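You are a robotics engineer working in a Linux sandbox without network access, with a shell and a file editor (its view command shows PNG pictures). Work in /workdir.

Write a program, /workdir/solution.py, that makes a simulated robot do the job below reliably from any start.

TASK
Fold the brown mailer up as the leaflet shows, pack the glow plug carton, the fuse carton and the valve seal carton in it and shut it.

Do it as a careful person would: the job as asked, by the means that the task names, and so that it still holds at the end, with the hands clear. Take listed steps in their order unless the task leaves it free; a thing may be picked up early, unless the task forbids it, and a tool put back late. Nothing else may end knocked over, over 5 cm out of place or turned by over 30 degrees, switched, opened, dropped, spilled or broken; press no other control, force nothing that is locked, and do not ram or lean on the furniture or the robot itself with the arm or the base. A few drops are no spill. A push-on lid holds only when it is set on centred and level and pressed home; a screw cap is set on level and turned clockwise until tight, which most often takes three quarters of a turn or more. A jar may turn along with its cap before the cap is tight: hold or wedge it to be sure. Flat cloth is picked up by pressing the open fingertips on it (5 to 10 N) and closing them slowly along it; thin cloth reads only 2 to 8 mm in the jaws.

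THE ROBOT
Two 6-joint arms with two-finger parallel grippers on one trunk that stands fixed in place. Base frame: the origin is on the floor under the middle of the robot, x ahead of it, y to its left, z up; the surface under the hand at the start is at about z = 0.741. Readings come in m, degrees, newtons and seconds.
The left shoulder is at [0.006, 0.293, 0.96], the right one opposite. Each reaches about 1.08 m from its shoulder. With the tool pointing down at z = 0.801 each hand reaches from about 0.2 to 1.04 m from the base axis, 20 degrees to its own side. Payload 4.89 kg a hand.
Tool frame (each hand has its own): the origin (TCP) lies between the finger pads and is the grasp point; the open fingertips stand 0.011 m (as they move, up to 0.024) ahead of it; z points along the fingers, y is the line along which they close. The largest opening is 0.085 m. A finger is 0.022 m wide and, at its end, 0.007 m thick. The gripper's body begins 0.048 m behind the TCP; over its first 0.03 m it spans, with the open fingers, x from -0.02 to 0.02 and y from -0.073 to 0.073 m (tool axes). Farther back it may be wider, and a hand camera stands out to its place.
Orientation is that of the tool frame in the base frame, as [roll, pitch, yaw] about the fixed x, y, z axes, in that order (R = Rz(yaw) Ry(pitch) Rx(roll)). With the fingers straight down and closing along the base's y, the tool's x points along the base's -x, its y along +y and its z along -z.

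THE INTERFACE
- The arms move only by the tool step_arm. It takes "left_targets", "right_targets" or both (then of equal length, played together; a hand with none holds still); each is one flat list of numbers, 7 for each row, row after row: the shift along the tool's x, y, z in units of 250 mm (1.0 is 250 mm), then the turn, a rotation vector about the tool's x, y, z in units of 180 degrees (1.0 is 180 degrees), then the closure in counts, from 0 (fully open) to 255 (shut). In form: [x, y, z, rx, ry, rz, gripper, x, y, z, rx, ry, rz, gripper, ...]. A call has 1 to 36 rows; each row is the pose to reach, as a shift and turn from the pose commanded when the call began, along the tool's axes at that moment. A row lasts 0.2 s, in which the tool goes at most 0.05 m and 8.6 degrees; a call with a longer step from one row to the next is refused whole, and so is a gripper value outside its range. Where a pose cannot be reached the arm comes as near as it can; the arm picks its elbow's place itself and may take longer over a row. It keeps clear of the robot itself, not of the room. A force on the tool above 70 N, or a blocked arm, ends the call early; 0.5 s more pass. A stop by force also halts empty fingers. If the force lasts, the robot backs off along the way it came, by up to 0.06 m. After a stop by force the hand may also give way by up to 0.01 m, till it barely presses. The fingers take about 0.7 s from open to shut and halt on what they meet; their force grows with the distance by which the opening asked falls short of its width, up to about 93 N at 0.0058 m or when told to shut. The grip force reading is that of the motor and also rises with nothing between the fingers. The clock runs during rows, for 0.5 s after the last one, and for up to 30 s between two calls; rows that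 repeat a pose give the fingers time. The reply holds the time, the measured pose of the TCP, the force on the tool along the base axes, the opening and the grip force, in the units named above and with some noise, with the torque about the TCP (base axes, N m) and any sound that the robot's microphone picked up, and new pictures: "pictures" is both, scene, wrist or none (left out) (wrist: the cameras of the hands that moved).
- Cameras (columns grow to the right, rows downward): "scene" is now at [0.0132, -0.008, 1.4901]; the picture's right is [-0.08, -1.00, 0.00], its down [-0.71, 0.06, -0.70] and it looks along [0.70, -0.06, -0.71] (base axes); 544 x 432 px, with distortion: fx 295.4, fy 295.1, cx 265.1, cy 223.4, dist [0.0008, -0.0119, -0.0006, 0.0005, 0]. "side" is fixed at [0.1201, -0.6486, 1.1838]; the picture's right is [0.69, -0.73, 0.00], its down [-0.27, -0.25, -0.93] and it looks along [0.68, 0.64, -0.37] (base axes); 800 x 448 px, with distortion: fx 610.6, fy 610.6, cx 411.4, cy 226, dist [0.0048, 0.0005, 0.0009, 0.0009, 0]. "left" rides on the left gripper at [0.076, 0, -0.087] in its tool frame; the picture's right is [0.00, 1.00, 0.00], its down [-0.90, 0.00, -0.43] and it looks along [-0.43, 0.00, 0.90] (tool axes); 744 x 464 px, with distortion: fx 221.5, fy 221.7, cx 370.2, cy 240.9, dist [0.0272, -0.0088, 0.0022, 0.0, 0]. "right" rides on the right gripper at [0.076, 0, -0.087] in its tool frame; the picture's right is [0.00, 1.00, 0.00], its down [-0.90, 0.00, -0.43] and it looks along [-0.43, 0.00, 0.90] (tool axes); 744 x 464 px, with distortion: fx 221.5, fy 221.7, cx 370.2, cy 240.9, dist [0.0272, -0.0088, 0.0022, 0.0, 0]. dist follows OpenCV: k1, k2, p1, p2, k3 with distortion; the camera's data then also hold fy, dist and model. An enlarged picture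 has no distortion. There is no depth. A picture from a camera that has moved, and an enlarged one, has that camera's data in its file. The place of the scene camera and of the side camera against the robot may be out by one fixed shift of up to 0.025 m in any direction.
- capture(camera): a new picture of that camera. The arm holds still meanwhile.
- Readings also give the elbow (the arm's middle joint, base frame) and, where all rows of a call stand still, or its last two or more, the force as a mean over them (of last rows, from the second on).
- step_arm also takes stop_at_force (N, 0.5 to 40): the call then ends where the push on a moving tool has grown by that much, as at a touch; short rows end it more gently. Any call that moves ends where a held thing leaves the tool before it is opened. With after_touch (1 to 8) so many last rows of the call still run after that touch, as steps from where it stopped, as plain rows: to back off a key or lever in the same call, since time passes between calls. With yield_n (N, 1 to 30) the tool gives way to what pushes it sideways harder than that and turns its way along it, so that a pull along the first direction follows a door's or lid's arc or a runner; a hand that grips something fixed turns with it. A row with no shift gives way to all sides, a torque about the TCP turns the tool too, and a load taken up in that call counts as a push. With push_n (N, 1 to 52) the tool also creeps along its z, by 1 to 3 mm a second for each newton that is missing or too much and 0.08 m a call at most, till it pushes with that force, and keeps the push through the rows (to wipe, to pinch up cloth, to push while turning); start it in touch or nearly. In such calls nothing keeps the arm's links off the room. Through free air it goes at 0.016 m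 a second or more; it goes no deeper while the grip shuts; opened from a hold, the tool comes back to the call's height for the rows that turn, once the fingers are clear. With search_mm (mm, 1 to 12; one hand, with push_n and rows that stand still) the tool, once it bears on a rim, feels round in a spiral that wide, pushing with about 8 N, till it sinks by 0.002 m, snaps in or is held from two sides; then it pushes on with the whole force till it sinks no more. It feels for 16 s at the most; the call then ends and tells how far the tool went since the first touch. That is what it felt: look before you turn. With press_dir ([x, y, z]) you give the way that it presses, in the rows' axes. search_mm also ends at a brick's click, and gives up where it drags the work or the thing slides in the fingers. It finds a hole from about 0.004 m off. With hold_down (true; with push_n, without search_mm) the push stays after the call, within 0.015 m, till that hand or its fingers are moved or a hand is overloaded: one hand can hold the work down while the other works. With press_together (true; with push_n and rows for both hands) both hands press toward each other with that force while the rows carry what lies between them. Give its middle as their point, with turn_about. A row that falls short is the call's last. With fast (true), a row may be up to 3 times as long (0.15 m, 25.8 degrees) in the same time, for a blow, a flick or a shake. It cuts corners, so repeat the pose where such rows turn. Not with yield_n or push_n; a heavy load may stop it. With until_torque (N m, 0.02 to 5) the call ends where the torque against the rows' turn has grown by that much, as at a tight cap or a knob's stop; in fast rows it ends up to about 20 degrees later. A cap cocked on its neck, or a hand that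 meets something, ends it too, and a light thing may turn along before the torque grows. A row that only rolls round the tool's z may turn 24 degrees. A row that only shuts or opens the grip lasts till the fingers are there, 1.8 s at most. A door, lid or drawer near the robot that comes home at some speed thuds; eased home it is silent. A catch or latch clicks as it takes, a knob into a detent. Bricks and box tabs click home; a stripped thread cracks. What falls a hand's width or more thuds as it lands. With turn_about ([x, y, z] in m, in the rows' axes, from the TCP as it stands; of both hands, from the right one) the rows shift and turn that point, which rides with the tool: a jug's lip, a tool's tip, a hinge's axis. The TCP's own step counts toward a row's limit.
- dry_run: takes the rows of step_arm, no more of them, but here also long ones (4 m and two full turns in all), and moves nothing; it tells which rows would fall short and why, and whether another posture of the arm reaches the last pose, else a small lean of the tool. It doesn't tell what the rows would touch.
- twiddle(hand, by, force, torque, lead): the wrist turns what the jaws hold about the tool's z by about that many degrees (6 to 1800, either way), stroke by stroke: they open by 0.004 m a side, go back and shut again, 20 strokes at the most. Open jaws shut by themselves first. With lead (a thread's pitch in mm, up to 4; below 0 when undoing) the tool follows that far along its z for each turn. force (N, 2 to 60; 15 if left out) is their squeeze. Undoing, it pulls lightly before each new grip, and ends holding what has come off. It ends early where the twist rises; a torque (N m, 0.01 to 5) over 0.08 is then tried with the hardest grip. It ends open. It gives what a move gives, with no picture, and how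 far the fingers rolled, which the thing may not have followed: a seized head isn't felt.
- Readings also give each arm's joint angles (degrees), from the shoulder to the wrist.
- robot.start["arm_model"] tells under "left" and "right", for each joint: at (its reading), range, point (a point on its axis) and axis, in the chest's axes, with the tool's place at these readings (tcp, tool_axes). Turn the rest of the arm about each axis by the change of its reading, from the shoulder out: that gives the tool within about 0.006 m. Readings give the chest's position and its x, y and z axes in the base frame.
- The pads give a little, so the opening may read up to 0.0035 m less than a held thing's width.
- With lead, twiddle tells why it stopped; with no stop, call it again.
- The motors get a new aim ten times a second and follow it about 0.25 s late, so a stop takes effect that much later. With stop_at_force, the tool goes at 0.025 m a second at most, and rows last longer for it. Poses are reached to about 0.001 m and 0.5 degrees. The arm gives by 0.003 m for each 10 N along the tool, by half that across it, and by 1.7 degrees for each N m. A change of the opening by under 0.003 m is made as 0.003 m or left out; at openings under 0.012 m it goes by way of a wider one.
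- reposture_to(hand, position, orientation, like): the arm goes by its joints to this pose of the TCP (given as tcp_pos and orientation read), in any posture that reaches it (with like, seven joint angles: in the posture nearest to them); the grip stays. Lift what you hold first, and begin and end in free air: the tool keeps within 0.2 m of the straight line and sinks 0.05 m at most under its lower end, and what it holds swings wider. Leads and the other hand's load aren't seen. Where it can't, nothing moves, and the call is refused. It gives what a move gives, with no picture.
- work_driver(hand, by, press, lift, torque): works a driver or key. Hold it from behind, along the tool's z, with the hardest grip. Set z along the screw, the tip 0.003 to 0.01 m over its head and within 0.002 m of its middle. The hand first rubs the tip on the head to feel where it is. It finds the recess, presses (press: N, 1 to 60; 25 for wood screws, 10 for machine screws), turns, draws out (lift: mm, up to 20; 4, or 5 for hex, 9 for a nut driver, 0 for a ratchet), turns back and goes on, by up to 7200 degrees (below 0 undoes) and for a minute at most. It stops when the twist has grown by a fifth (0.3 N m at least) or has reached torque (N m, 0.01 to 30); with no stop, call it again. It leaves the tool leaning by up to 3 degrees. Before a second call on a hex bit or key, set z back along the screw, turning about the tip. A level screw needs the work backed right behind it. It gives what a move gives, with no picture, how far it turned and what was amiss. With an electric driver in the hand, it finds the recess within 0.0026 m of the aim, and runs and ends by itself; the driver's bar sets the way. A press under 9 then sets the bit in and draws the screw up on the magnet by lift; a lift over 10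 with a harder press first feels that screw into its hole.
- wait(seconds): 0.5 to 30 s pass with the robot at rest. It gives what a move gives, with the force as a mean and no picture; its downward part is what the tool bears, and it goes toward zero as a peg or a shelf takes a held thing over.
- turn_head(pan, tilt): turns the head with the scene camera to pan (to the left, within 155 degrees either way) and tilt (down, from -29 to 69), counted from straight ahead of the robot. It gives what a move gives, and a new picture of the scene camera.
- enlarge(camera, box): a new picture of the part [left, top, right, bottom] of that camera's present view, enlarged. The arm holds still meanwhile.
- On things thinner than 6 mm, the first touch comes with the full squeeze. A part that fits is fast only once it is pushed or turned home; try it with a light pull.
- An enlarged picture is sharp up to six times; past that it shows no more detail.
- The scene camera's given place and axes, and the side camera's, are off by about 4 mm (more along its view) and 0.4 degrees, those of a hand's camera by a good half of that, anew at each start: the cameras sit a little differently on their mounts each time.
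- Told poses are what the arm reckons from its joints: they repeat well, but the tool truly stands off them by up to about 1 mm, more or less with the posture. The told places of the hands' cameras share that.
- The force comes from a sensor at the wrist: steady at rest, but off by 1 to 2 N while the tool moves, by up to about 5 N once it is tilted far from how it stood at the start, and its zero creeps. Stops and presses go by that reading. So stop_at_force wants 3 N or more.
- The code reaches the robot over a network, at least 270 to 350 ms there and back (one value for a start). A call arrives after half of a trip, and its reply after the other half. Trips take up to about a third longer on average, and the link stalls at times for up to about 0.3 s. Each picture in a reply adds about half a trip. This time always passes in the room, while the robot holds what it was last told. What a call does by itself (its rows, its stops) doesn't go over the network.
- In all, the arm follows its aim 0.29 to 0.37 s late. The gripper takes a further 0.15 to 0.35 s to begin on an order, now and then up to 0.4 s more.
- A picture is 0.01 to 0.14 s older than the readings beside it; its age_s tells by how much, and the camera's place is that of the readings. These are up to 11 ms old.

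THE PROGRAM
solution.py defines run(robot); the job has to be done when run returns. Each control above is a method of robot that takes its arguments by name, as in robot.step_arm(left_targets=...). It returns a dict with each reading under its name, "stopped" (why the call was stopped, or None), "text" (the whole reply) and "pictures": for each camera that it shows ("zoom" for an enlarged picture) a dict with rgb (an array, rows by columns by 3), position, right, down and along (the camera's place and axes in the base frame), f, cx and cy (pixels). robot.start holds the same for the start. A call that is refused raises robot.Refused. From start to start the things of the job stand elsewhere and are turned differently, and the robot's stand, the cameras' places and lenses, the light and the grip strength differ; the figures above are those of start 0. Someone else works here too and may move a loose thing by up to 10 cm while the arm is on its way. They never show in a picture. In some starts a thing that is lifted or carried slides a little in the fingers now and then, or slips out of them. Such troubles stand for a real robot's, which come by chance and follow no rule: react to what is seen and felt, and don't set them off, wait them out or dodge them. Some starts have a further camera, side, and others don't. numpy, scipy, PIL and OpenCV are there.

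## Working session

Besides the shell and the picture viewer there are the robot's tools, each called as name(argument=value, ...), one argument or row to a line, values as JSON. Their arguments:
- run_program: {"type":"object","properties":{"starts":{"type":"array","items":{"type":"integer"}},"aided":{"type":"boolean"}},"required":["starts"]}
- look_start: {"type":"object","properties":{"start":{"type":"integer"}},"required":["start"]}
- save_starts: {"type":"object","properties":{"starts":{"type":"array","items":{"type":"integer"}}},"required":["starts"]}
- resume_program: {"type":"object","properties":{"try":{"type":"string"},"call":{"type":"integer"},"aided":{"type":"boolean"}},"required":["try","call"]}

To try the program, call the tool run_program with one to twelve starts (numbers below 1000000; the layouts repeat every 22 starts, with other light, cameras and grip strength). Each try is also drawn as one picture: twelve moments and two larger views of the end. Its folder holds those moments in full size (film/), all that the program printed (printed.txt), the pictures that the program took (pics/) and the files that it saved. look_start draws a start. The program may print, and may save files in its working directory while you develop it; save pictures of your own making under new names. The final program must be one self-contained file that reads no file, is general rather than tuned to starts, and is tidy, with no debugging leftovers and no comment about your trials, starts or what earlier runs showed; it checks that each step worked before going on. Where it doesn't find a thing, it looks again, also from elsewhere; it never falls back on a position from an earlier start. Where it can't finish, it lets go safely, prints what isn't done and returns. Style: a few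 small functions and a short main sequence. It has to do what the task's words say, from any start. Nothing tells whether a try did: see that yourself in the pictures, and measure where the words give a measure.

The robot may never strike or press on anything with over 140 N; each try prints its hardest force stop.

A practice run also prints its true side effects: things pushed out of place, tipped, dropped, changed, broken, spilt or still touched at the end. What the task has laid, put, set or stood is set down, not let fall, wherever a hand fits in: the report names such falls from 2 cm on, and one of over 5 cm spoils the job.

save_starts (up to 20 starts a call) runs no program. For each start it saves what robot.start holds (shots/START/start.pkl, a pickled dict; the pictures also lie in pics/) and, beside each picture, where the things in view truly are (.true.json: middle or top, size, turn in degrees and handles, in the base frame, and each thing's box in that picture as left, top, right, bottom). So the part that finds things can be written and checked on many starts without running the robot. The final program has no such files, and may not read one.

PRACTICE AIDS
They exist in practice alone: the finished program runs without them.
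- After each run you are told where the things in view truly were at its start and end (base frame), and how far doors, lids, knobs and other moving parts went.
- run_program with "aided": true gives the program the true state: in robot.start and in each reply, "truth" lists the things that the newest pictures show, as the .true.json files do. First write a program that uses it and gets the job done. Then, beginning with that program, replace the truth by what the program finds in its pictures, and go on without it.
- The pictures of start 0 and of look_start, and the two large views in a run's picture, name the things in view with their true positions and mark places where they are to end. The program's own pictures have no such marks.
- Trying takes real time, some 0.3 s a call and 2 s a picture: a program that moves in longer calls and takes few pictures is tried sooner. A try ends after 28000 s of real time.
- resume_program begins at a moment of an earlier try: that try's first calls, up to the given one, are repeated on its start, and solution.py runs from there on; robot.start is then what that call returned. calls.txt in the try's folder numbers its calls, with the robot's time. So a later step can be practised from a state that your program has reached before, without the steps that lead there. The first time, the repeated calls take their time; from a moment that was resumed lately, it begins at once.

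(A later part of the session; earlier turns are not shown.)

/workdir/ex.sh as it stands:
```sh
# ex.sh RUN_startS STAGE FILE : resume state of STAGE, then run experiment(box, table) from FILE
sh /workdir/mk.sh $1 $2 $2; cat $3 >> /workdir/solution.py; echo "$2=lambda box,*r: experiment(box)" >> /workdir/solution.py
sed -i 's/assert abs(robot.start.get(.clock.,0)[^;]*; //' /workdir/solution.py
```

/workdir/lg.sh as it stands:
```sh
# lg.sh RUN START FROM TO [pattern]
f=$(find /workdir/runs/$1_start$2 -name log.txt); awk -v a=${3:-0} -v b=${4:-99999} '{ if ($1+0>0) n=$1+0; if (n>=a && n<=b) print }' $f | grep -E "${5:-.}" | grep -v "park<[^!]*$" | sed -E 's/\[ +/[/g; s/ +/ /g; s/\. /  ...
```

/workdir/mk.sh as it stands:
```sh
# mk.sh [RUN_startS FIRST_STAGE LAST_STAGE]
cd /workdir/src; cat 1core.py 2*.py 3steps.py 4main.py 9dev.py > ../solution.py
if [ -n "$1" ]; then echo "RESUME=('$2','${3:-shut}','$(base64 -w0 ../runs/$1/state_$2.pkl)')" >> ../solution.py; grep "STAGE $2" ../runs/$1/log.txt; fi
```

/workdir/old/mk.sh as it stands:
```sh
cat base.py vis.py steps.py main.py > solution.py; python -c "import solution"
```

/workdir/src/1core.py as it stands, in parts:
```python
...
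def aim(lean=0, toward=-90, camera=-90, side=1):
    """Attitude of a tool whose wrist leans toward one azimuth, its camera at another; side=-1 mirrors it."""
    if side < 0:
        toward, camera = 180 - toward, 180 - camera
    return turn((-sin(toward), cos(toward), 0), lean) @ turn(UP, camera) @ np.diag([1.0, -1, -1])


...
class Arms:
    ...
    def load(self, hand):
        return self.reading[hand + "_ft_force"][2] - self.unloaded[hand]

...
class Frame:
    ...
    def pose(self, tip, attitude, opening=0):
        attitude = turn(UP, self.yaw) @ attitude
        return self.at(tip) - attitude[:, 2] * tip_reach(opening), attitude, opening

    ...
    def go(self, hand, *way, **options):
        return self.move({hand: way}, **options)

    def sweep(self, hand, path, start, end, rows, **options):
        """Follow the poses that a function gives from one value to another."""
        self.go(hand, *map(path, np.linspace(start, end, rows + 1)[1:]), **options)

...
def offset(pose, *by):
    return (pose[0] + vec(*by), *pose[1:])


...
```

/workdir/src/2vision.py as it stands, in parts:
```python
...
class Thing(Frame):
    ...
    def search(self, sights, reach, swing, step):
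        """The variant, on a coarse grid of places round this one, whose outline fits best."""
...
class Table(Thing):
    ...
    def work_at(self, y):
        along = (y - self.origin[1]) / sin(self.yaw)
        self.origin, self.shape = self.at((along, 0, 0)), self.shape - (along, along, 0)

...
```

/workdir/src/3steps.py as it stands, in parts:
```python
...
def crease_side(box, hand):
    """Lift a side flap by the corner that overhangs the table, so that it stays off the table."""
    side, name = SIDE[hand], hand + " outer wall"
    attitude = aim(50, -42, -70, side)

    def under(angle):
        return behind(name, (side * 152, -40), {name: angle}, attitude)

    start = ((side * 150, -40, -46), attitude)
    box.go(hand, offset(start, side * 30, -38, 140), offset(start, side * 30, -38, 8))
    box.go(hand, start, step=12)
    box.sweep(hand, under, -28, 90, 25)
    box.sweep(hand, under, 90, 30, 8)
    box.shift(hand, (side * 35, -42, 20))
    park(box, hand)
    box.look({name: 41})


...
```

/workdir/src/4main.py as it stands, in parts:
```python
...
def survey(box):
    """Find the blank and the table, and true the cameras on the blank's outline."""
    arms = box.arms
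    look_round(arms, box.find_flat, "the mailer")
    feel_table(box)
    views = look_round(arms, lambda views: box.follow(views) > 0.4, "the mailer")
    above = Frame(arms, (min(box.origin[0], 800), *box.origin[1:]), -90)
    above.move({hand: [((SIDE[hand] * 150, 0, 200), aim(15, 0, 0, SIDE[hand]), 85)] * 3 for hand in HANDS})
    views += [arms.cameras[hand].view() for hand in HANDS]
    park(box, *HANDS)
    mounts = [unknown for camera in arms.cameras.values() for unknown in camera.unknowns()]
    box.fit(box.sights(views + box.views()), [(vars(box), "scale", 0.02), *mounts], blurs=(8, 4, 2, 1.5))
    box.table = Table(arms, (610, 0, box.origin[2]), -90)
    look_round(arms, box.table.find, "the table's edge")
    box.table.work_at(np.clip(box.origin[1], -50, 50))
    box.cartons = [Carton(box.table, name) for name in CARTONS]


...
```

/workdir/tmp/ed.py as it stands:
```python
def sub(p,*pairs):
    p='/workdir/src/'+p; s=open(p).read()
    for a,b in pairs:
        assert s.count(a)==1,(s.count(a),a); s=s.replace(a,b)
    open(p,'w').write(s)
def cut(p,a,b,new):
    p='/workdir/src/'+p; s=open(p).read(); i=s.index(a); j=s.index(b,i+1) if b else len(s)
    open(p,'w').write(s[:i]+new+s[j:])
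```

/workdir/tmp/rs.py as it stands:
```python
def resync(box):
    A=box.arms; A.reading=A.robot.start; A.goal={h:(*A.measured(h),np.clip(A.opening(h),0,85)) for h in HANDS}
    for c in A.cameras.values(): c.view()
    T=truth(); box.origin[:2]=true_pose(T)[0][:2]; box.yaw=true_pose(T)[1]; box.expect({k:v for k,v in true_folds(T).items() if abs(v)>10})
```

```bash
cd /workdir && sh lg.sh 073 166 82 99 "shove|press" ; sh lg.sh 073 166 108 156
```

```text
84 175s shove<prepare_side | r [-0.4 -91 83.8] F[-1 -1 1] w39.3 g0
85 177s shove<prepare_side | r [-0.7 -72.3 38.1] F[-1 -2 1] w39.3 g0
86 180s shove<prepare_side | r [-0.5 -70.8 39 ] F[1 -6 8] w2.7 g88
87 181s slide<shove | r [-0.4 -70 42.4] F[0 -1 0] w2.7 g88
88 184s slide<shove | r [-0.1 -70.3 39 ] F[-1 -1 0] w2.7 g88
89 187s shove<prepare_side | r [-0.1 -71.8 38.6] F[-1 -1 0] w39.9 g0
90 189s shove<prepare_side | r [-0.4 -90.3 84.5] F[-1 -1 0] w39.9 g0
94 LOOK shove<prepare_side q0.53 moved [1 -0.7] -0.1 err [0.2 0 -0 ] lbe=0/-9
95 199s press<prepare_side | r [37.8 8.5 17.8] F[1 -1 1] w29.6 g0
96 201s press<prepare_side | r [37.9 8.7 5.6] F[2 -5 17] w29.6 g3
97 202s bear<press | r [37.9 8.7 5.5] F[2 -7 25] w29.9 g5
111 LOOK fold_ears<prepare_side q0.42 moved [-0.8 -0.8] -0.2 err [-0.5 -0.8 -0.4] fw=62/63 bw=64/65 l=2/1 lfe=79/78 lbe=77/78 rbe=0/-9
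112 242s crease_side<prepare_side | l [-180.4 -77.7 -37.4] F[0 -2 1] | r [38.5 10.1 5.5] F[1 -4 24] w29.9 g3
113 244s crease_side<prepare_side | l [-150.5 -40.1 -45.4] F[0 -1 1] | r [38.5 10.1 5.5] F[1 -4 24] w29.9 g3
114 251s crease_side<prepare_side | l [-106.7 -39.2 55.3] F[-1 -1 0] | r [38.4 10.3 5.5] F[1 -3 24] w29.6 g2
115 253s crease_side<prepare_side | l [-151.9 -40 16.9] F[0 -1 1] | r [38.4 10.3 5.5] F[1 -3 25] w29.6 g3
116 255s crease_side<prepare_side | l [-187 -81.5 36.6] F[0 -1 1] | r [38.4 10.3 5.5] F[2 -3 25] w29.6 g3
120 LOOK crease_side<prepare_side q0.42 moved [0.1 1 ] -0.4 err [-0.3 -0.8 -0.2] low=41/nan rbe=0/-9
121 262s release<prepare_side | r [38.9 8.3 24.6] F[0 -1 0] w29.6 g0
125 LOOK prepare_side<prepare_sides q0.53 moved [0.4 1.1] 0.3 err [0 0.4 0.1] rbe=0/-9
126 272s press<prepare_side | l [-37.6 7.6 17.1] F[0 0 0] w29.9 g0
127 274s press<prepare_side | l [-37.6 8.1 5.5] F[-1 -4 18] w30.4 g3
128 276s bear<press | l [-37.6 8.1 5.4] F[-1 -6 24] w30.8 g5
129 279s fold_ear<fold_ears | l [-37.5 8.3 5.4] F[-1 -6 24] w30.8 g5 | r [181.4 95.5 26.6] F[2 0 1]
130 281s fold_ear<fold_ears | l [-37.5 8.3 5.4] F[-1 -5 23] w30.8 g5 | r [136.5 94.6 16.2] F[2 0 1]
131 288s fold_ear<fold_ears | l [-37.5 8.4 5.4] F[-1 -5 23] w30.8 g4 | r [60 35.8 32.4] F[1 -3 1]
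132 290s fold_ear<fold_ears | l [-37.5 8.4 5.4] F[-1 -5 23] w30.8 g4 | r [125.7 32.6 33.1] F[1 -2 1]
133 292s fold_ear<fold_ears | l [-37.6 8.5 5.4] F[-1 -5 24] w30.8 g4 | r [170.6 31.5 112.6] F[1 -2 1]
134 294s fold_ear<fold_ears | l [-37.6 8.5 5.4] F[0 -4 23] w30.8 g5 | r [181.1 -97.1 26 ] F[0 -3 1]
135 296s fold_ear<fold_ears | l [-37.5 8.5 5.4] F[0 -4 23] w30.8 g4 | r [136.8 -97.3 16 ] F[1 -3 1]
136 303s fold_ear<fold_ears | l [-37.4 8.6 5.4] F[-1 -4 24] w30.8 g4 | r [60.4 -36.9 32.3] F[1 1 1]
137 306s fold_ear<fold_ears | l [-37.5 8.6 5.4] F[-1 -4 24] w30.8 g5 | r [124.9 -34 33 ] F[1 -2 1]
138 308s fold_ear<fold_ears | l [-37.7 8.6 5.5] F[-1 -4 23] w30.8 g4 | r [170.9 -33.7 112.4] F[1 -2 1]
142 LOOK fold_ears<prepare_side q0.38 moved [0.9 -0.9] 0.2 err [0.9 -0.6 0.3] l=-5/1 rfe=80/79 rbe=77/79
143 316s crease_side<prepare_side | l [-38.6 9.8 5.5] F[0 -4 23] w30.8 g4 | r [179.4 -78.2 27.1] F[-1 -3 2] !! right hand out of reach, approached as far as the arm can: row 8 (row 8: the arm would meet the rob
144 319s crease_side<prepare_side | r [164.8 -57.3 -19.9] F[1 -6 4] !! STOP stopped in row 8 (right hand): the force on the tool passed its limit at 70 N (the readings are from after the stop); the commanded po
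145 323s let_go<persist | l [-62.3 12.5 97.7] F[1 0 0] w29.9 g0
146 325s let_go<persist | r [164.9 -56.4 -20.6] F[0 -3 2] w14.8 g0
147 327s let_go<persist | r [177 -67.5 -6.1] F[0 -3 1] w14.8 g0 !! right hand out of reach, approached as far as the arm can: row 5 (row 5: the arm would meet the robot's body; short by 0.003 m and 0.0 degrees)
149 334s persist | l [-268 -34.7 337 ] F[0 -1 0] w84.8 g0 | r [132 -3.5 337.6] F[-1 -2 0] w85.2 g0
152 LOOK persist q0.29 moved [10 96.2] 1.8 err [15.1 66.2 -0.1] fw=66/62 bw=57/-80 l=68/nan tf=4/nan lfe=27/78 lbe=61/78 low=48/39 llw=-8/nan rfe=93/79 rbe=52/79 row=-4/0 rlw=64/nan
153 343s persist | l [-458.4 -0.2 336.5] F[0 -1 -1] w84.8 g0 | r [283.3 33.8 336.4] F[-1 -1 1] w85.2 g0
156 LOOK persist q0.20 moved [2.3 5.4] -0.5 err [16.7 71.8 -0.6] fw=57/62 bw=56/-80 l=72/93 tf=0/nan lfe=30/78 lbe=59/nan low=49/39 llw=96/nan rfe=28/79 rbe=69/79 row=96/0 rlw=64/1
```

```bash
cd /workdir && grep -E "^14[34] " runs/073_start166/log.txt | cut -c1-700; grep -l "robot's body" runs/0[67]*/log.txt; grep -h "out of reach" runs/06[7-9]*/log.txt runs/073*/log.txt | sed -E 's/^[0-9]+ [0-9]+s ([a-z_<]*).*!!(.{0,160}).*/\1 \2/' | sed -E 's/approached as far as the arm can//; s/row [0-9]+//g' | sort | uniq -c | sort -rn | head -20; python3 - <<'EOF'
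import sys,pickle; sys.path.insert(0,'/workdir')
from off import *
import types
m=sys.modules['sol']=types.ModuleType('sol'); m.__dict__.update(globals())
import glob
for f in sorted(glob.glob('/workdir/runs/06[79]*/state_prepare_sides.pkl')+glob.glob('/workdir/runs/073*/state_prepare_sides.pkl')):
    c,b=pickle.load(open(f,'rb')); print(f.split('/')[-2],b.table.origin.round(),round(b.table.yaw,1),b.origin.round()[:2])
EOF
```

```text
143 316s crease_side<prepare_side | l [-38.6   9.8   5.5] F[ 0 -4 23] w30.8 g4 | r [179.4 -78.2  27.1] F[-1 -3  2] !! right hand out of reach, approached as far as the arm can: row 8 (row 8: the arm would meet the robot's body; short by 0.021 m and 0.0 degrees)
144 319s crease_side<prepare_side | r [164.8 -57.3 -19.9] F[ 1 -6  4] !! STOP stopped in row 8 (right hand): the force on the tool passed its limit at 70 N (the readings are from after the stop); the commanded pose is now the me
runs/069_start166/log.txt
runs/073_start166/log.txt
      8 draw_nearer<handle  right hand out of reach, :  (: joint 3 at its end (1 is at the shoulder); short by 0.004 m and 0.0 degrees)
      7 draw_nearer<handle  right hand out of reach, :  (: joint 3 at its end (1 is at the shoulder); short by 0.005 m and 0.0 degrees)
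      4 draw_nearer<handle  right hand out of reach, :  (: joint 3 at its end (1 is at the shoulder); short by 0.006 m and 0.0 degrees)
      1 let_go<persist  right hand out of reach, :  (: the arm would meet the robot's body; short by 0.003 m and 0.0 degrees)
      1 draw_nearer<handle  right hand out of reach, :  (: joint 3 at its end (1 is at the shoulder); short by 0.003 m and 0.0 degrees)
      1 crease_side<prepare_side  right hand out of reach, :  (: the arm would meet the robot's body; short by 0.021 m and 0.0 degrees)
      1 crease_side<prepare_side  right hand out of reach, :  (: the arm would meet the robot's body; short by 0.007 m and 0.0 degrees)
      1 crease_side<prepare_side  right hand out of reach, :  (: the arm would meet the robot's body; short by 0.005 m and 0.0 degrees)
067_start136 [566.  32. 748.] -91.0 [640.  35.]
067_start139 [602.  50. 733.] -86.9 [670.  71.]
067_start146 [621.  50. 739.] -85.4 [688.  79.]
067_start148 [651. -50. 736.] -96.4 [721. -73.]
069_start154 [576. -50. 740.] -93.3 [646. -75.]
069_start159 [599. -50. 739.] -90.5 [676. -67.]
069_start162 [642.  42. 737.] -89.0 [710.  42.]
069_start163 [590.  30. 743.] -86.5 [662.  24.]
069_start164 [610.  50. 738.] -86.2 [681.  69.]
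069_start165 [572.  50. 747.] -90.0 [648.  75.]
069_start166 [566. -50. 735.] -94.2 [640. -72.]
069_start167 [600.  50. 743.] -89.0 [673.  74.]
073_start165 [571.  50. 747.] -90.0 [647.  74.]
073_start166 [566. -50. 735.] -94.2 [639. -72.]
073_start169 [603. -50. 742.] -93.2 [674. -74.]
073_start171 [585. -50. 748.] -93.4 [655. -74.]
073_start172 [582. -18. 731.] -92.9 [653. -14.]
073_start173 [634. -50. 730.] -95.7 [709. -77.]
073_start174 [658. -29. 735.] -96.0 [736. -23.]
073_start175 [631. -50. 745.] -90.0 [699. -69.]
```

```bash
cd /workdir && cat tmp/rs.py > tmp/e3.py; cat >> tmp/e3.py <<'EOF'
def dry(box,hand,poses):
    o,ax,_=box.arms.goal[hand]; P=[box.pose(*p) for p in poses]
    rows=[(*(p-o)@ax/250,*Rotation.from_matrix(ax.T@R).as_rotvec()/np.pi,255) for p,R,w in P]
    t=box.arms.robot.dry_run(**{hand+'_targets':np.ravel(rows).tolist()})['text']
    return t
def experiment(box):
    resync(box)
    for a in ((50,-42,-70),(50,-32,-70),(45,-42,-70),(45,-35,-70),(50,-42,-50),(50,-42,-90),(55,-25,-80)):
        att=aim(*a); out=[]
        for z in (90,30,-38):
            vs=list(range(-10,-170,-8))
            t=dry(box,'right',[((180,0,150),att)]+[((180,v,z),att) for v in vs]); m=re.search(r'rows? (\d+)',t)
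            out.append(vs[int(m.group(1))-2] if m else None)
        print(a,out)
    print(t[:300])
EOF
sh ex.sh 073_start166 prepare_sides tmp/e3.py
```

```text
83 ==== STAGE prepare_sides
```

resume_program(
  try="073_start166",
  call=142,
  aided=true,
)

```text
start 166: the program ran to its end; ended at 322 s after 24 calls; force stops 0; side effects: post box is still touched; picture: runs/074_start166/film.png
truly, at the start (base frame, m): brown mailer middle [0.759, -0.114, 0.737], turned -104.0 degrees; glow plug carton middle [0.75, 0.249, 0.744], turned -100.0 degrees; brown mailer inside top [0.762, -0.115, 0.738], turned -104.0 degrees; fuse carton middle [0.71, -0.464, 0.743], turned 113.0 degrees; valve seal carton middle [0.843, -0.417, 0.744], turned 62.0 degrees; brown mailer right inner wall middle [0.707, -0.316, 0.737], turned to 0.0 degrees (shut 90.0, open 0.0); brown mailer right wall top middle [0.716, -0.28, 0.737], turned to 0.0 degrees (shut 90.0, open 0.0); brown mailer left front ear middle [0.701, 0.024, 0.737], turned to -0.0 degrees (shut 90.0, open 0.0); brown mailer right front ear middle [0.642, -0.209, 0.737], turned to -0.0 degrees (shut 90.0, open 0.0); brown mailer right outer wall middle [0.726, -0.243, 0.737], turned to -0.0 degrees (shut 90.0, open 0.0); brown mailer left inner wall middle [0.81, 0.087, 0.737], turned to 0.0 degrees (shut 90.0, open 0.0); brown mailer left wall top middle [0.801, 0.051, 0.737], turned to 0.0 degrees (shut 90.0, open 0.0); brown mailer left outer wall middle [0.791, 0.014, 0.737], turned to -0.0 degrees (shut 90.0, open 0.0); brown mailer front wall middle [0.671, -0.092, 0.737], turned to 0.0 degrees (shut 90.0, open 0.0); brown mailer right back ear middle [0.816, -0.253, 0.737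], turned to 0.0 degrees (shut 90.0, open 0.0)
truly, at the end (base frame, m): brown mailer middle [0.575, -0.068, 0.737], turned -95.0 degrees; glow plug carton middle [0.75, 0.249, 0.744], turned -100.0 degrees; brown mailer inside top [0.579, -0.069, 0.738], turned -95.0 degrees; fuse carton middle [0.71, -0.464, 0.743], turned 113.0 degrees; valve seal carton middle [0.843, -0.417, 0.744], turned 62.0 degrees; brown mailer left back ear middle [0.631, 0.028, 0.777], turned to 78.1 degrees (shut 90.0, open 0.0); brown mailer back wall middle [0.646, -0.074, 0.769], turned to 65.8 degrees (shut 90.0, open 0.0); brown mailer left outer wall middle [0.585, 0.056, 0.76], turned to 41.1 degrees (shut 90.0, open 0.0); brown mailer left front ear middle [0.534, 0.035, 0.778], turned to 77.9 degrees (shut 90.0, open 0.0); brown mailer front wall middle [0.504, -0.063, 0.768], turned to 63.3 degrees (shut 90.0, open 0.0); brown mailer left wall top middle [0.587, 0.084, 0.785], turned to 1.0 degrees (shut 90.0, open 0.0); brown mailer lid middle [0.682, -0.077, 0.85], turned to 0.6 degrees (shut 90.0, open 0.0); brown mailer left inner wall middle [0.59, 0.111, 0.81], turned to 0.7 degrees (shut 90.0, open 0.0); brown mailer left lid wing middle [0.691, 0.035, 0.85], turned to 0.0 degrees (shut 90.0, open 0.0); brown mailer right back ear middle [0.615, -0.172, 0.777], turned to 78.8 degrees (shut 90.0, open 0.0); brown mailer right front ear middle [0.518, -0.164, 0.778], turned to 78.8 degrees (shut 90.0, open 0.0)
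truly, parts that move: brown mailer right inner wall turns from 90 (shut) to 0 (open) degrees: 0 at the start, 0 to 0 on the way, -0 at the end; brown mailer right wall top turns from 90 (shut) to 0 (open) degrees: 0 at the start, 0 to 0.1 on the way, 0.1 at the end; brown mailer left front ear turns from 90 (shut) to 0 (open) degrees: -0 at the start, -0.5 to 150.5 on the way, 77.9 at the end; brown mailer right front ear turns from 90 (shut) to 0 (open) degrees: -0 at the start, -0.5 to 151.7 on the way, 78.8 at the end; brown mailer right outer wall turns from 90 (shut) to 0 (open) degrees: -0 at the start, -0 to 0.1 on the way, 0 at the end; brown mailer left inner wall turns from 90 (shut) to 0 (open) degrees: 0 at the start, 0 to 0.7 on the way, 0.7 at the end; brown mailer left wall top turns from 90 (shut) to 0 (open) degrees: 0 at the start, 0 to 1 on the way, 1 at the end; brown mailer left outer wall turns from 90 (shut) to 0 (open) degrees: -0 at the start, -0 to 88.5 on the way, 41.1 at the end
(50, -42, -70) [-90, -82, -66]
(50, -32, -70) [-106, -114, -90]
(45, -42, -70) [-98, -106, -82]
(45, -35, -70) [-114, -114, -98]
(50, -42, -50) [-90, -82, -66]
(50, -42, -90) [-90, -82, -66]
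(55, -25, -80) [-122, -122, -98]
right hand would fall short: row 13, 14, 15, 16, 17, 18, 19, 20, 21 (row 13: the arm would meet the robot's body; short by 0.006 m and 0.0 degrees; no clear posture reaches the last pose from here; it does with the tool turned by [-4.0, 10.0, 10.0] degrees about the base axes)
None 107 [0. 0. 0.] fw=63 bw=66 l=-0 tf=0 lfe=78 lbe=78 low=41 lwt=0 liw=0 llw=0 rfe=79 rbe=79 row=0 rwt=0 riw=0 rlw=0
```

```bash
cd /workdir && python3 - <<'EOF'
import sys; sys.path.insert(0,'tmp')
from ed import *
sub('3steps.py',('aim(50, -42, -70, side)','aim(46, -35, -66, side)'))
sub('4main.py',('''    box.table.work_at(np.clip(box.origin[1], -50, 50))
''','''    elbow_room = np.clip(box.table.origin[0] - 550, 0, 50)
    box.table.work_at(np.clip(box.origin[1], -elbow_room, elbow_room))
'''))
EOF
sh mk.sh 073_start166 prepare_sides prepare_sides
```

```text
83 ==== STAGE prepare_sides
```

resume_program(
  try="073_start166",
  call=83,
  aided=true,
)

```text
start 166: the program ran to its end; ended at 367 s after 84 calls; force stops 0; side effects: none; picture: runs/075_start166/film.png
truly, at the start (base frame, m): brown mailer middle [0.759, -0.114, 0.737], turned -104.0 degrees; glow plug carton middle [0.75, 0.249, 0.744], turned -100.0 degrees; brown mailer inside top [0.762, -0.115, 0.738], turned -104.0 degrees; fuse carton middle [0.71, -0.464, 0.743], turned 113.0 degrees; valve seal carton middle [0.843, -0.417, 0.744], turned 62.0 degrees; brown mailer right inner wall middle [0.707, -0.316, 0.737], turned to 0.0 degrees (shut 90.0, open 0.0); brown mailer right wall top middle [0.716, -0.28, 0.737], turned to 0.0 degrees (shut 90.0, open 0.0); brown mailer left front ear middle [0.701, 0.024, 0.737], turned to -0.0 degrees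 (shut 90.0, open 0.0); brown mailer right front ear middle [0.642, -0.209, 0.737], turned to -0.0 degrees (shut 90.0, open 0.0); brown mailer right outer wall middle [0.726, -0.243, 0.737], turned to -0.0 degrees (shut 90.0, open 0.0); brown mailer left inner wall middle [0.81, 0.087, 0.737], turned to 0.0 degrees (shut 90.0, open 0.0); brown mailer left wall top middle [0.801, 0.051, 0.737], turned to 0.0 degrees (shut 90.0, open 0.0); brown mailer left outer wall middle [0.791, 0.014, 0.737], turned to -0.0 degrees (shut 90.0, open 0.0); brown mailer front wall middle [0.671, -0.092, 0.737], turned to 0.0 degrees (shut 90.0, open 0.0); brown mailer right back ear middle [0.816, -0.253, 0.737], turned to 0.0 degrees (shut 90.0, open 0.0)
truly, at the end (base frame, m): brown mailer middle [0.657, -0.074, 0.737], turned -94.0 degrees; glow plug carton middle [0.75, 0.249, 0.744], turned -100.0 degrees; brown mailer inside top [0.661, -0.074, 0.738], turned -94.0 degrees; fuse carton middle [0.71, -0.464, 0.743], turned 113.0 degrees; valve seal carton middle [0.843, -0.417, 0.744], turned 62.0 degrees; brown mailer left inner wall middle [0.671, 0.106, 0.81], turned to 1.0 degrees (shut 90.0, open 0.0); brown mailer right inner wall middle [0.644, -0.253, 0.81], turned to 1.0 degrees (shut 90.0, open 0.0); brown mailer left wall top middle [0.669, 0.079, 0.785], turned to 1.0 degrees (shut 90.0, open 0.0); brown mailer right wall top middle [0.646, -0.226, 0.785], turned to 1.0 degrees (shut 90.0, open 0.0); brown mailer left front ear middle [0.618, 0.03, 0.777], turned to 78.5 degrees (shut 90.0, open 0.0); brown mailer left outer wall middle [0.667, 0.051, 0.76], turned to 40.9 degrees (shut 90.0, open 0.0); brown mailer left lid wing middle [0.775, 0.031, 0.849],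 turned to 0.0 degrees (shut 90.0, open 0.0); brown mailer right front ear middle [0.603, -0.17, 0.777], turned to 78.4 degrees (shut 90.0, open 0.0); brown mailer left back ear middle [0.713, 0.023, 0.777], turned to 77.8 degrees (shut 90.0, open 0.0); brown mailer right outer wall middle [0.648, -0.198, 0.76], turned to 41.2 degrees (shut 90.0, open 0.0); brown mailer right lid wing middle [0.758, -0.194, 0.849], turned to 1.4 degrees (shut 90.0, open 0.0)
truly, parts that move: brown mailer right inner wall turns from 90 (shut) to 0 (open) degrees: 0 at the start, 0 to 1 on the way, 1 at the end; brown mailer right wall top turns from 90 (shut) to 0 (open) degrees: 0 at the start, 0 to 1 on the way, 1 at the end; brown mailer left front ear turns from 90 (shut) to 0 (open) degrees: -0 at the start, -0.5 to 151.3 on the way, 78.5 at the end; brown mailer right front ear turns from 90 (shut) to 0 (open) degrees: -0 at the start, -0.5 to 151.3 on the way, 78.4 at the end; brown mailer right outer wall turns from 90 (shut) to 0 (open) degrees: -0 at the start, -0 to 89.2 on the way, 41.2 at the end; brown mailer left inner wall turns from 90 (shut) to 0 (open) degrees: 0 at the start, 0 to 1.1 on the way, 1 at the end; brown mailer left wall top turns from 90 (shut) to 0 (open) degrees: 0 at the start, 0 to 1 on the way, 1 at the end; brown mailer left outer wall turns from 90 (shut) to 0 (open) degrees: -0 at the start, -0 to 89 on the way, 40.9 at the end
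prepare_sides 167 [0.9 0.7 0.3] fw=66 bw=63 l=2 tf=0 lfe=78 lbe=77 low=41 lwt=0 liw=0 llw=0 rfe=78 rbe=81 row=41 rwt=0 riw=0 rlw=0
```

```bash
cd /workdir && sh lg.sh 075 166 0 999 "crease_side|shove"
```

```text
84 174s shove<prepare_side | r [-0.4 -91 84.3] F[-1 -2 1] w39.3 g0
85 176s shove<prepare_side | r [-0.5 -72 38.2] F[-1 -2 1] w39.3 g0
86 179s shove<prepare_side | r [-0.4 -70.3 38.6] F[0 -1 1] w2.7 g88
87 180s slide<shove | r [-0.1 -70.1 42.5] F[-1 -1 0] w2.7 g88
88 183s slide<shove | r [-0.1 -70.3 38.9] F[-1 -1 1] w2.7 g87
89 186s shove<prepare_side | r [-0.3 -72.2 38.3] F[-1 -2 0] w39.9 g0
90 188s shove<prepare_side | r [0.2 -90.7 84.7] F[-1 -1 0] w39.9 g0
94 LOOK shove<prepare_side q0.52 moved [-0.2 -1.1] -0.1 err [0.1 -0.3 0 ] lbe=0/-9
112 242s crease_side<prepare_side | l [-179.8 -78.2 -38 ] F[0 -1 0] | r [38.1 10.2 5.5] F[1 -6 25] w30.4 g5
113 244s crease_side<prepare_side | l [-151.2 -40.8 -45.5] F[-4 -8 1] | r [38.4 11.3 5.5] F[2 -3 24] w30.4 g3
114 250s crease_side<prepare_side | l [-107.5 -39.6 55.5] F[-1 -2 0] | r [38.4 11.6 5.5] F[1 -2 24] w30.4 g3
115 253s crease_side<prepare_side | l [-151.4 -39.3 17.2] F[0 -1 1] | r [38.4 11.6 5.5] F[1 -2 24] w30.4 g3
116 254s crease_side<prepare_side | l [-186 -81.3 36.7] F[0 -1 1] | r [38.4 11.6 5.5] F[1 -2 23] w30.4 g3
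120 LOOK crease_side<prepare_side q0.43 moved [-0 3] -1.8 err [-0.2 -0.6 -0.3] low=42/nan rbe=0/-9
143 317s crease_side<prepare_side | l [-38.7 9.7 5.5] F[0 -4 23] w30.8 g4 | r [180 -78.2 -37.8] F[0 -3 1]
144 319s crease_side<prepare_side | l [-39 10.5 5.7] F[-1 -2 23] w30.4 g3 | r [150.7 -41 -45.7] F[3 -9 2]
145 325s crease_side<prepare_side | l [-38.8 10.9 5.6] F[0 -1 22] w30.4 g3 | r [107.6 -39.8 55.2] F[1 -3 1]
146 328s crease_side<prepare_side | l [-38.8 10.9 5.6] F[0 -1 23] w30.4 g3 | r [151.7 -40.2 16.9] F[0 -3 2]
147 329s crease_side<prepare_side | l [-38.8 10.9 5.6] F[-1 -1 23] w30.4 g3 | r [185.8 -81.4 37.2] F[0 -3 1]
151 LOOK crease_side<prepare_side q0.38 moved [0 2.8] 1.6 err [0.3 -0.7 -0 ] l=-6/0 row=42/nan
157 347s shove<prepare_sides | l [-0.4 -101.6 78.3] F[-1 -1 -1] w41.1 g0
158 349s shove<prepare_sides | l [-0.7 -76.7 34.7] F[0 -1 -1] w41.1 g0
159 352s shove<prepare_sides | l [-0.4 -71.7 36.7] F[0 0 -1] w2.7 g87
160 353s slide<shove | l [-0.5 -71.8 40.4] F[0 0 -1] w2.7 g88
161 356s slide<shove | l [-0.3 -72.1 37 ] F[0 0 0] w2.7 g88
162 359s shove<prepare_sides | l [-0.3 -76.9 34 ] F[0 -1 0] w39.9 g0
163 361s shove<prepare_sides | l [-1 -101.3 77.3] F[0 -1 0] w39.9 g0
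167 LOOK shove<prepare_sides q0.57 moved [0.1 -2.8] -0.2 err [-0.9 -0.3 -0.1] fw=66/67
```

```bash
cd /workdir && python3 - <<'EOF'
import sys; sys.path.insert(0,'tmp')
from ed import *
sub('3steps.py',('aim(46, -35, -66, side)','aim(50, -39, -70, side)'),('(side * 152, -40)','(side * 152, -42)'),('((side * 150, -40, -46), attitude)','((side * 150, -42, -46), attitude)'),
('offset(start, side * 30, -38, 140), offset(start, side * 30, -38, 8))','offset(start, side * 30, -35, 140), offset(start, side * 30, -35, 35))'),
('    box.go(hand, start, step=12)\n    box.sweep(hand, under, -28','    box.go(hand, offset(start, side * 20, -22, 8), start, step=12)\n    box.sweep(hand, under, -28'),
('(side * 35, -42, 20)','(side * 35, -36, 20)'))
EOF
sh mk.sh
```

```text
(no output)
```

run_program(
  starts=[188,168,170,176,177,178,179,180,181,182],
  aided=true,
)

```text
start 188: the program ran to its end; ended at 1005 s after 464 calls; force stops 0; side effects: none; picture: runs/076_start188/film.png
truly, at the start (base frame, m): brown mailer middle [0.759, -0.114, 0.737], turned -104.0 degrees; glow plug carton middle [0.75, 0.249, 0.744], turned -100.0 degrees; brown mailer inside top [0.762, -0.115, 0.738], turned -104.0 degrees; fuse carton middle [0.71, -0.464, 0.743], turned 113.0 degrees; valve seal carton middle [0.843, -0.417, 0.744], turned 62.0 degrees; brown mailer left front ear middle [0.701, 0.024, 0.737], turned to -0.0 degrees (shut 90.0, open 0.0); brown mailer front wall middle [0.671, -0.092, 0.737], turned to 0.0 degrees (shut 90.0, open 0.0); brown mailer right front ear middle [0.642, -0.209, 0.737], turned to -0.0 degrees (shut 90.0, open 0.0); brown mailer right inner wall middle [0.707, -0.316, 0.737], turned to 0.0 degrees (shut 90.0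, open 0.0); brown mailer right wall top middle [0.716, -0.28, 0.737], turned to 0.0 degrees (shut 90.0, open 0.0); brown mailer left outer wall middle [0.791, 0.014, 0.737], turned to -0.0 degrees (shut 90.0, open 0.0); brown mailer left wall top middle [0.801, 0.051, 0.737], turned to 0.0 degrees (shut 90.0, open 0.0); brown mailer left inner wall middle [0.81, 0.087, 0.737], turned to 0.0 degrees (shut 90.0, open 0.0); brown mailer right outer wall middle [0.726, -0.243, 0.737], turned to -0.0 degrees (shut 90.0, open 0.0); brown mailer left back ear middle [0.875, -0.02, 0.737], turned to 0.0 degrees (shut 90.0, open 0.0)
truly, at the end (base frame, m): brown mailer middle [0.68, 0.163, 0.737], turned -90.0 degrees; glow plug carton middle [0.666, 0.163, 0.763], turned -89.0 degrees; brown mailer inside top [0.684, 0.163, 0.738], turned -90.0 degrees; fuse carton middle [0.683, 0.124, 0.746], turned -179.0 degrees; valve seal carton middle [0.683, 0.201, 0.747], turned 0.0 degrees; brown mailer left wall top middle [0.679, 0.258, 0.806], turned to 93.7 degrees (shut 90.0, open 0.0); brown mailer right wall top middle [0.68, 0.068, 0.806], turned to 91.0 degrees (shut 90.0, open 0.0); brown mailer left front ear middle [0.648, 0.258, 0.77], turned to 89.5 degrees (shut 90.0, open 0.0); brown mailer left outer wall middle [0.679, 0.262, 0.772], turned to 89.6 degrees (shut 90.0, open 0.0); brown mailer right front ear middle [0.649, 0.068, 0.77], turned to 89.5 degrees (shut 90.0, open 0.0); brown mailer right outer wall middle [0.68, 0.064, 0.772], turned to 89.6 degrees (shut 90.0, open 0.0); brown mailer left inner wall middle [0.679, 0.254, 0.772], turned to 85.7 degrees (shut 90.0, open 0.0); brown mailer left lid wing middle [0.681, 0.247, 0.778], turned to 97.7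 degrees (shut 90.0, open 0.0); brown mailer right inner wall middle [0.68, 0.072, 0.772], turned to 88.4 degrees (shut 90.0, open 0.0); brown mailer right lid wing middle [0.682, 0.08, 0.779], turned to 100.0 degrees (shut 90.0, open 0.0); brown mailer left back ear middle [0.71, 0.258, 0.77], turned to 89.5 degrees (shut 90.0, open 0.0)
truly, parts that move: brown mailer left front ear turns from 90 (shut) to 0 (open) degrees: -0 at the start, -0 to 151.9 on the way, 89.5 at the end; brown mailer front wall turns from 90 (shut) to 0 (open) degrees: 0 at the start, -3.6 to 132.1 on the way, 89.4 at the end; brown mailer right front ear turns from 90 (shut) to 0 (open) degrees: -0 at the start, -0 to 153.1 on the way, 89.5 at the end; brown mailer right inner wall turns from 90 (shut) to 0 (open) degrees: 0 at the start, 0 to 110.3 on the way, 88.4 at the end; brown mailer right wall top turns from 90 (shut) to 0 (open) degrees: 0 at the start, 0 to 94.1 on the way, 91 at the end; brown mailer left outer wall turns from 90 (shut) to 0 (open) degrees: -0 at the start, -0 to 90.3 on the way, 89.6 at the end; brown mailer left wall top turns from 90 (shut) to 0 (open) degrees: 0 at the start, 0 to 94.8 on the way, 93.7 at the end; brown mailer left inner wall turns from 90 (shut) to 0 (open) degrees: 0 at the start, 0 to 109.5 on the way, 85.7 at the end
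shut 464 [2.  1.6 0.6]

start 168: the program ran to its end; ended at 1041 s after 505 calls; force stops 0; side effects: none; picture: runs/076_start168/film.png
truly, at the start (base frame, m): brown mailer middle [0.868, 0.075, 0.741], turned 60.0 degrees; glow plug carton middle [0.846, 0.332, 0.748], turned -77.0 degrees; brown mailer inside top [0.864, 0.077, 0.742], turned 60.0 degrees; fuse carton middle [0.764, -0.259, 0.748], turned -75.0 degrees; valve seal carton middle [0.956, -0.307, 0.748], turned -37.0 degrees; brown mailer tuck flap middle [0.637, 0.208, 0.741], turned to -0.0 degrees (shut 90.0, open 0.0); brown mailer left inner wall middle [0.764, -0.105, 0.741], turned to 0.0 degrees (shut 90.0, open 0.0); brown mailer left lid wing middle [0.655, 0.068, 0.741], turned to 0.0 degrees (shut 90.0, open 0.0); brown mailer lid middle [0.711, 0.166, 0.741], turned to -0.0 degrees (shut 90.0, open 0.0); brown mailer left wall top middle [0.782, -0.073, 0.741], turned to 0.0 degrees (shut 90.0, open 0.0); brown mailer right lid wing middle [0.768, 0.263, 0.741], turned to 0.0 degrees (shut 90.0, open 0.0); brown mailer left outer wall middle [0.801, -0.04, 0.741], turned to -0.0 degrees (shut 90.0, open 0.0); brown mailer back wall middle [0.789, 0.121, 0.741], turned to -0.0 degrees (shut 90.0, open 0.0); brown mailer left back ear middle [0.73, 0.016, 0.741], turned to 0.0 degrees (shut 90.0, open 0.0); brown mailer left front ear middle [0.885, -0.073, 0.741], turned to -0.0 degrees (shut 90.0, open 0.0); brown mailer right back ear middle [0.85, 0.224, 0.741], turned to 0.0 degrees (shut 90.0, open 0.0)
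truly, at the end (base frame, m): brown mailer middle [0.712, 0.178, 0.741], turned -90.0 degrees; glow plug carton middle [0.698, 0.178, 0.769], turned -89.0 degrees; brown mailer inside top [0.716, 0.178, 0.742], turned -90.0 degrees; fuse carton middle [0.716, 0.138, 0.751], turned -1.0 degrees; valve seal carton middle [0.717, 0.213, 0.751], turned -1.0 degrees; brown mailer left wall top middle [0.712, 0.273, 0.81], turned to 92.7 degrees (shut 90.0, open 0.0); brown mailer right wall top middle [0.712, 0.083, 0.81], turned to 91.1 degrees (shut 90.0, open 0.0); brown mailer left front ear middle [0.68, 0.273, 0.774], turned to 89.5 degrees (shut 90.0, open 0.0); brown mailer left outer wall middle [0.712, 0.276, 0.776], turned to 89.6 degrees (shut 90.0, open 0.0); brown mailer right front ear middle [0.68, 0.083, 0.774], turned to 89.5 degrees (shut 90.0, open 0.0); brown mailer right outer wall middle [0.712, 0.079, 0.776], turned to 89.6 degrees (shut 90.0, open 0.0); brown mailer left inner wall middle [0.712, 0.269, 0.776], turned to 86.7 degrees (shut 90.0, open 0.0); brown mailer left lid wing middle [0.713, 0.262, 0.782], turned to 97.0 degrees (shut 90.0, open 0.0); brown mailer right inner wall middle [0.712, 0.086, 0.776], turned to 88.3 degrees (shut 90.0, open 0.0); brown mailer right lid wing middle [0.713, 0.095, 0.782], turned to 98.6 degrees (shut 90.0, open 0.0); brown mailer left back ear middle [0.742, 0.273, 0.774], turned to 89.5 degrees (shut 90.0, open 0.0)
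truly, parts that move: brown mailer tuck flap turns from 90 (shut) to 0 (open) degrees: -0 at the start, -1.2 to 112.5 on the way, 88.3 at the end; brown mailer left inner wall turns from 90 (shut) to 0 (open) degrees: 0 at the start, 0 to 109.4 on the way, 86.7 at the end; brown mailer left lid wing turns from 90 (shut) to 0 (open) degrees: 0 at the start, -0.5 to 167.3 on the way, 97 at the end; brown mailer lid turns from 90 (shut) to 0 (open) degrees: -0 at the start, -23.3 to 91.3 on the way, 91.3 at the end; brown mailer left wall top turns from 90 (shut) to 0 (open) degrees: 0 at the start, 0 to 94.8 on the way, 92.7 at the end; brown mailer right lid wing turns from 90 (shut) to 0 (open) degrees: 0 at the start, 0 to 167.7 on the way, 98.6 at the end; brown mailer left outer wall turns from 90 (shut) to 0 (open) degrees: -0 at the start, -0.1 to 90.3 on the way, 89.6 at the end; brown mailer back wall turns from 90 (shut) to 0 (open) degrees: -0 at the start, -0.7 to 145.1 on the way, 91 at the end
shut 505 [1.2 1.2 1. ] tf=84

start 170: the program ran to its end; ended at 1043 s after 501 calls; force stops 0; side effects: none; picture: runs/076_start170/film.png
truly, at the start (base frame, m): brown mailer middle [0.81, -0.209, 0.738], turned 135.0 degrees; glow plug carton middle [0.834, 0.135, 0.746], turned -128.0 degrees; brown mailer inside top [0.807, -0.212, 0.739], turned 135.0 degrees; fuse carton middle [0.796, -0.557, 0.745], turned -92.0 degrees; valve seal carton middle [1.021, -0.54, 0.745], turned 58.0 degrees; brown mailer right inner wall middle [0.663, -0.062, 0.738], turned to 0.0 degrees (shut 90.0, open 0.0); brown mailer right wall top middle [0.689, -0.088, 0.738], turned to -0.0 degrees (shut 90.0, open 0.0); brown mailer right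 outer wall middle [0.716, -0.115, 0.738], turned to -0.0 degrees (shut 90.0, open 0.0); brown mailer right front ear middle [0.789, -0.061, 0.738], turned to -0.0 degrees (shut 90.0, open 0.0); brown mailer tuck flap middle [0.622, -0.397, 0.738], turned to -0.0 degrees (shut 90.0, open 0.0); brown mailer right back ear middle [0.662, -0.188, 0.738], turned to 0.0 degrees (shut 90.0, open 0.0); brown mailer lid middle [0.683, -0.337, 0.738], turned to -0.0 degrees (shut 90.0, open 0.0); brown mailer left lid wing middle [0.762, -0.416, 0.738], turned to 0.0 degrees (shut 90.0, open 0.0); brown mailer front wall middle [0.874, -0.145, 0.738], turned to 0.0 degrees (shut 90.0, open 0.0); brown mailer right lid wing middle [0.603, -0.257, 0.738], turned to 0.0 degrees (shut 90.0, open 0.0); brown mailer back wall middle [0.746, -0.274, 0.738], turned to -0.0 degrees (shut 90.0, open 0.0)
truly, at the end (base frame, m): brown mailer middle [0.772, 0.157, 0.738], turned -90.0 degrees; glow plug carton middle [0.757, 0.156, 0.766], turned 90.0 degrees; brown mailer inside top [0.776, 0.157, 0.739], turned -90.0 degrees; fuse carton middle [0.774, 0.12, 0.748], turned 0.0 degrees; valve seal carton middle [0.776, 0.191, 0.748], turned 0.0 degrees; brown mailer left wall top middle [0.773, 0.252, 0.807], turned to 92.0 degrees (shut 90.0, open 0.0); brown mailer right wall top middle [0.772, 0.062, 0.807], turned to 92.1 degrees (shut 90.0, open 0.0); brown mailer left front ear middle [0.741, 0.252, 0.771], turned to 89.5 degrees (shut 90.0, open 0.0); brown mailer left outer wall middle [0.773, 0.255, 0.773], turned to 89.6 degrees (shut 90.0, open 0.0); brown mailer right front ear middle [0.741, 0.062, 0.771], turned to 89.5 degrees (shut 90.0, open 0.0); brown mailer right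 outer wall middle [0.772, 0.058, 0.773], turned to 89.6 degrees (shut 90.0, open 0.0); brown mailer left inner wall middle [0.772, 0.248, 0.773], turned to 87.4 degrees (shut 90.0, open 0.0); brown mailer left lid wing middle [0.774, 0.24, 0.779], turned to 98.8 degrees (shut 90.0, open 0.0); brown mailer right inner wall middle [0.772, 0.065, 0.773], turned to 87.3 degrees (shut 90.0, open 0.0); brown mailer right lid wing middle [0.774, 0.073, 0.779], turned to 97.8 degrees (shut 90.0, open 0.0); brown mailer left back ear middle [0.803, 0.252, 0.771], turned to 89.5 degrees (shut 90.0, open 0.0)
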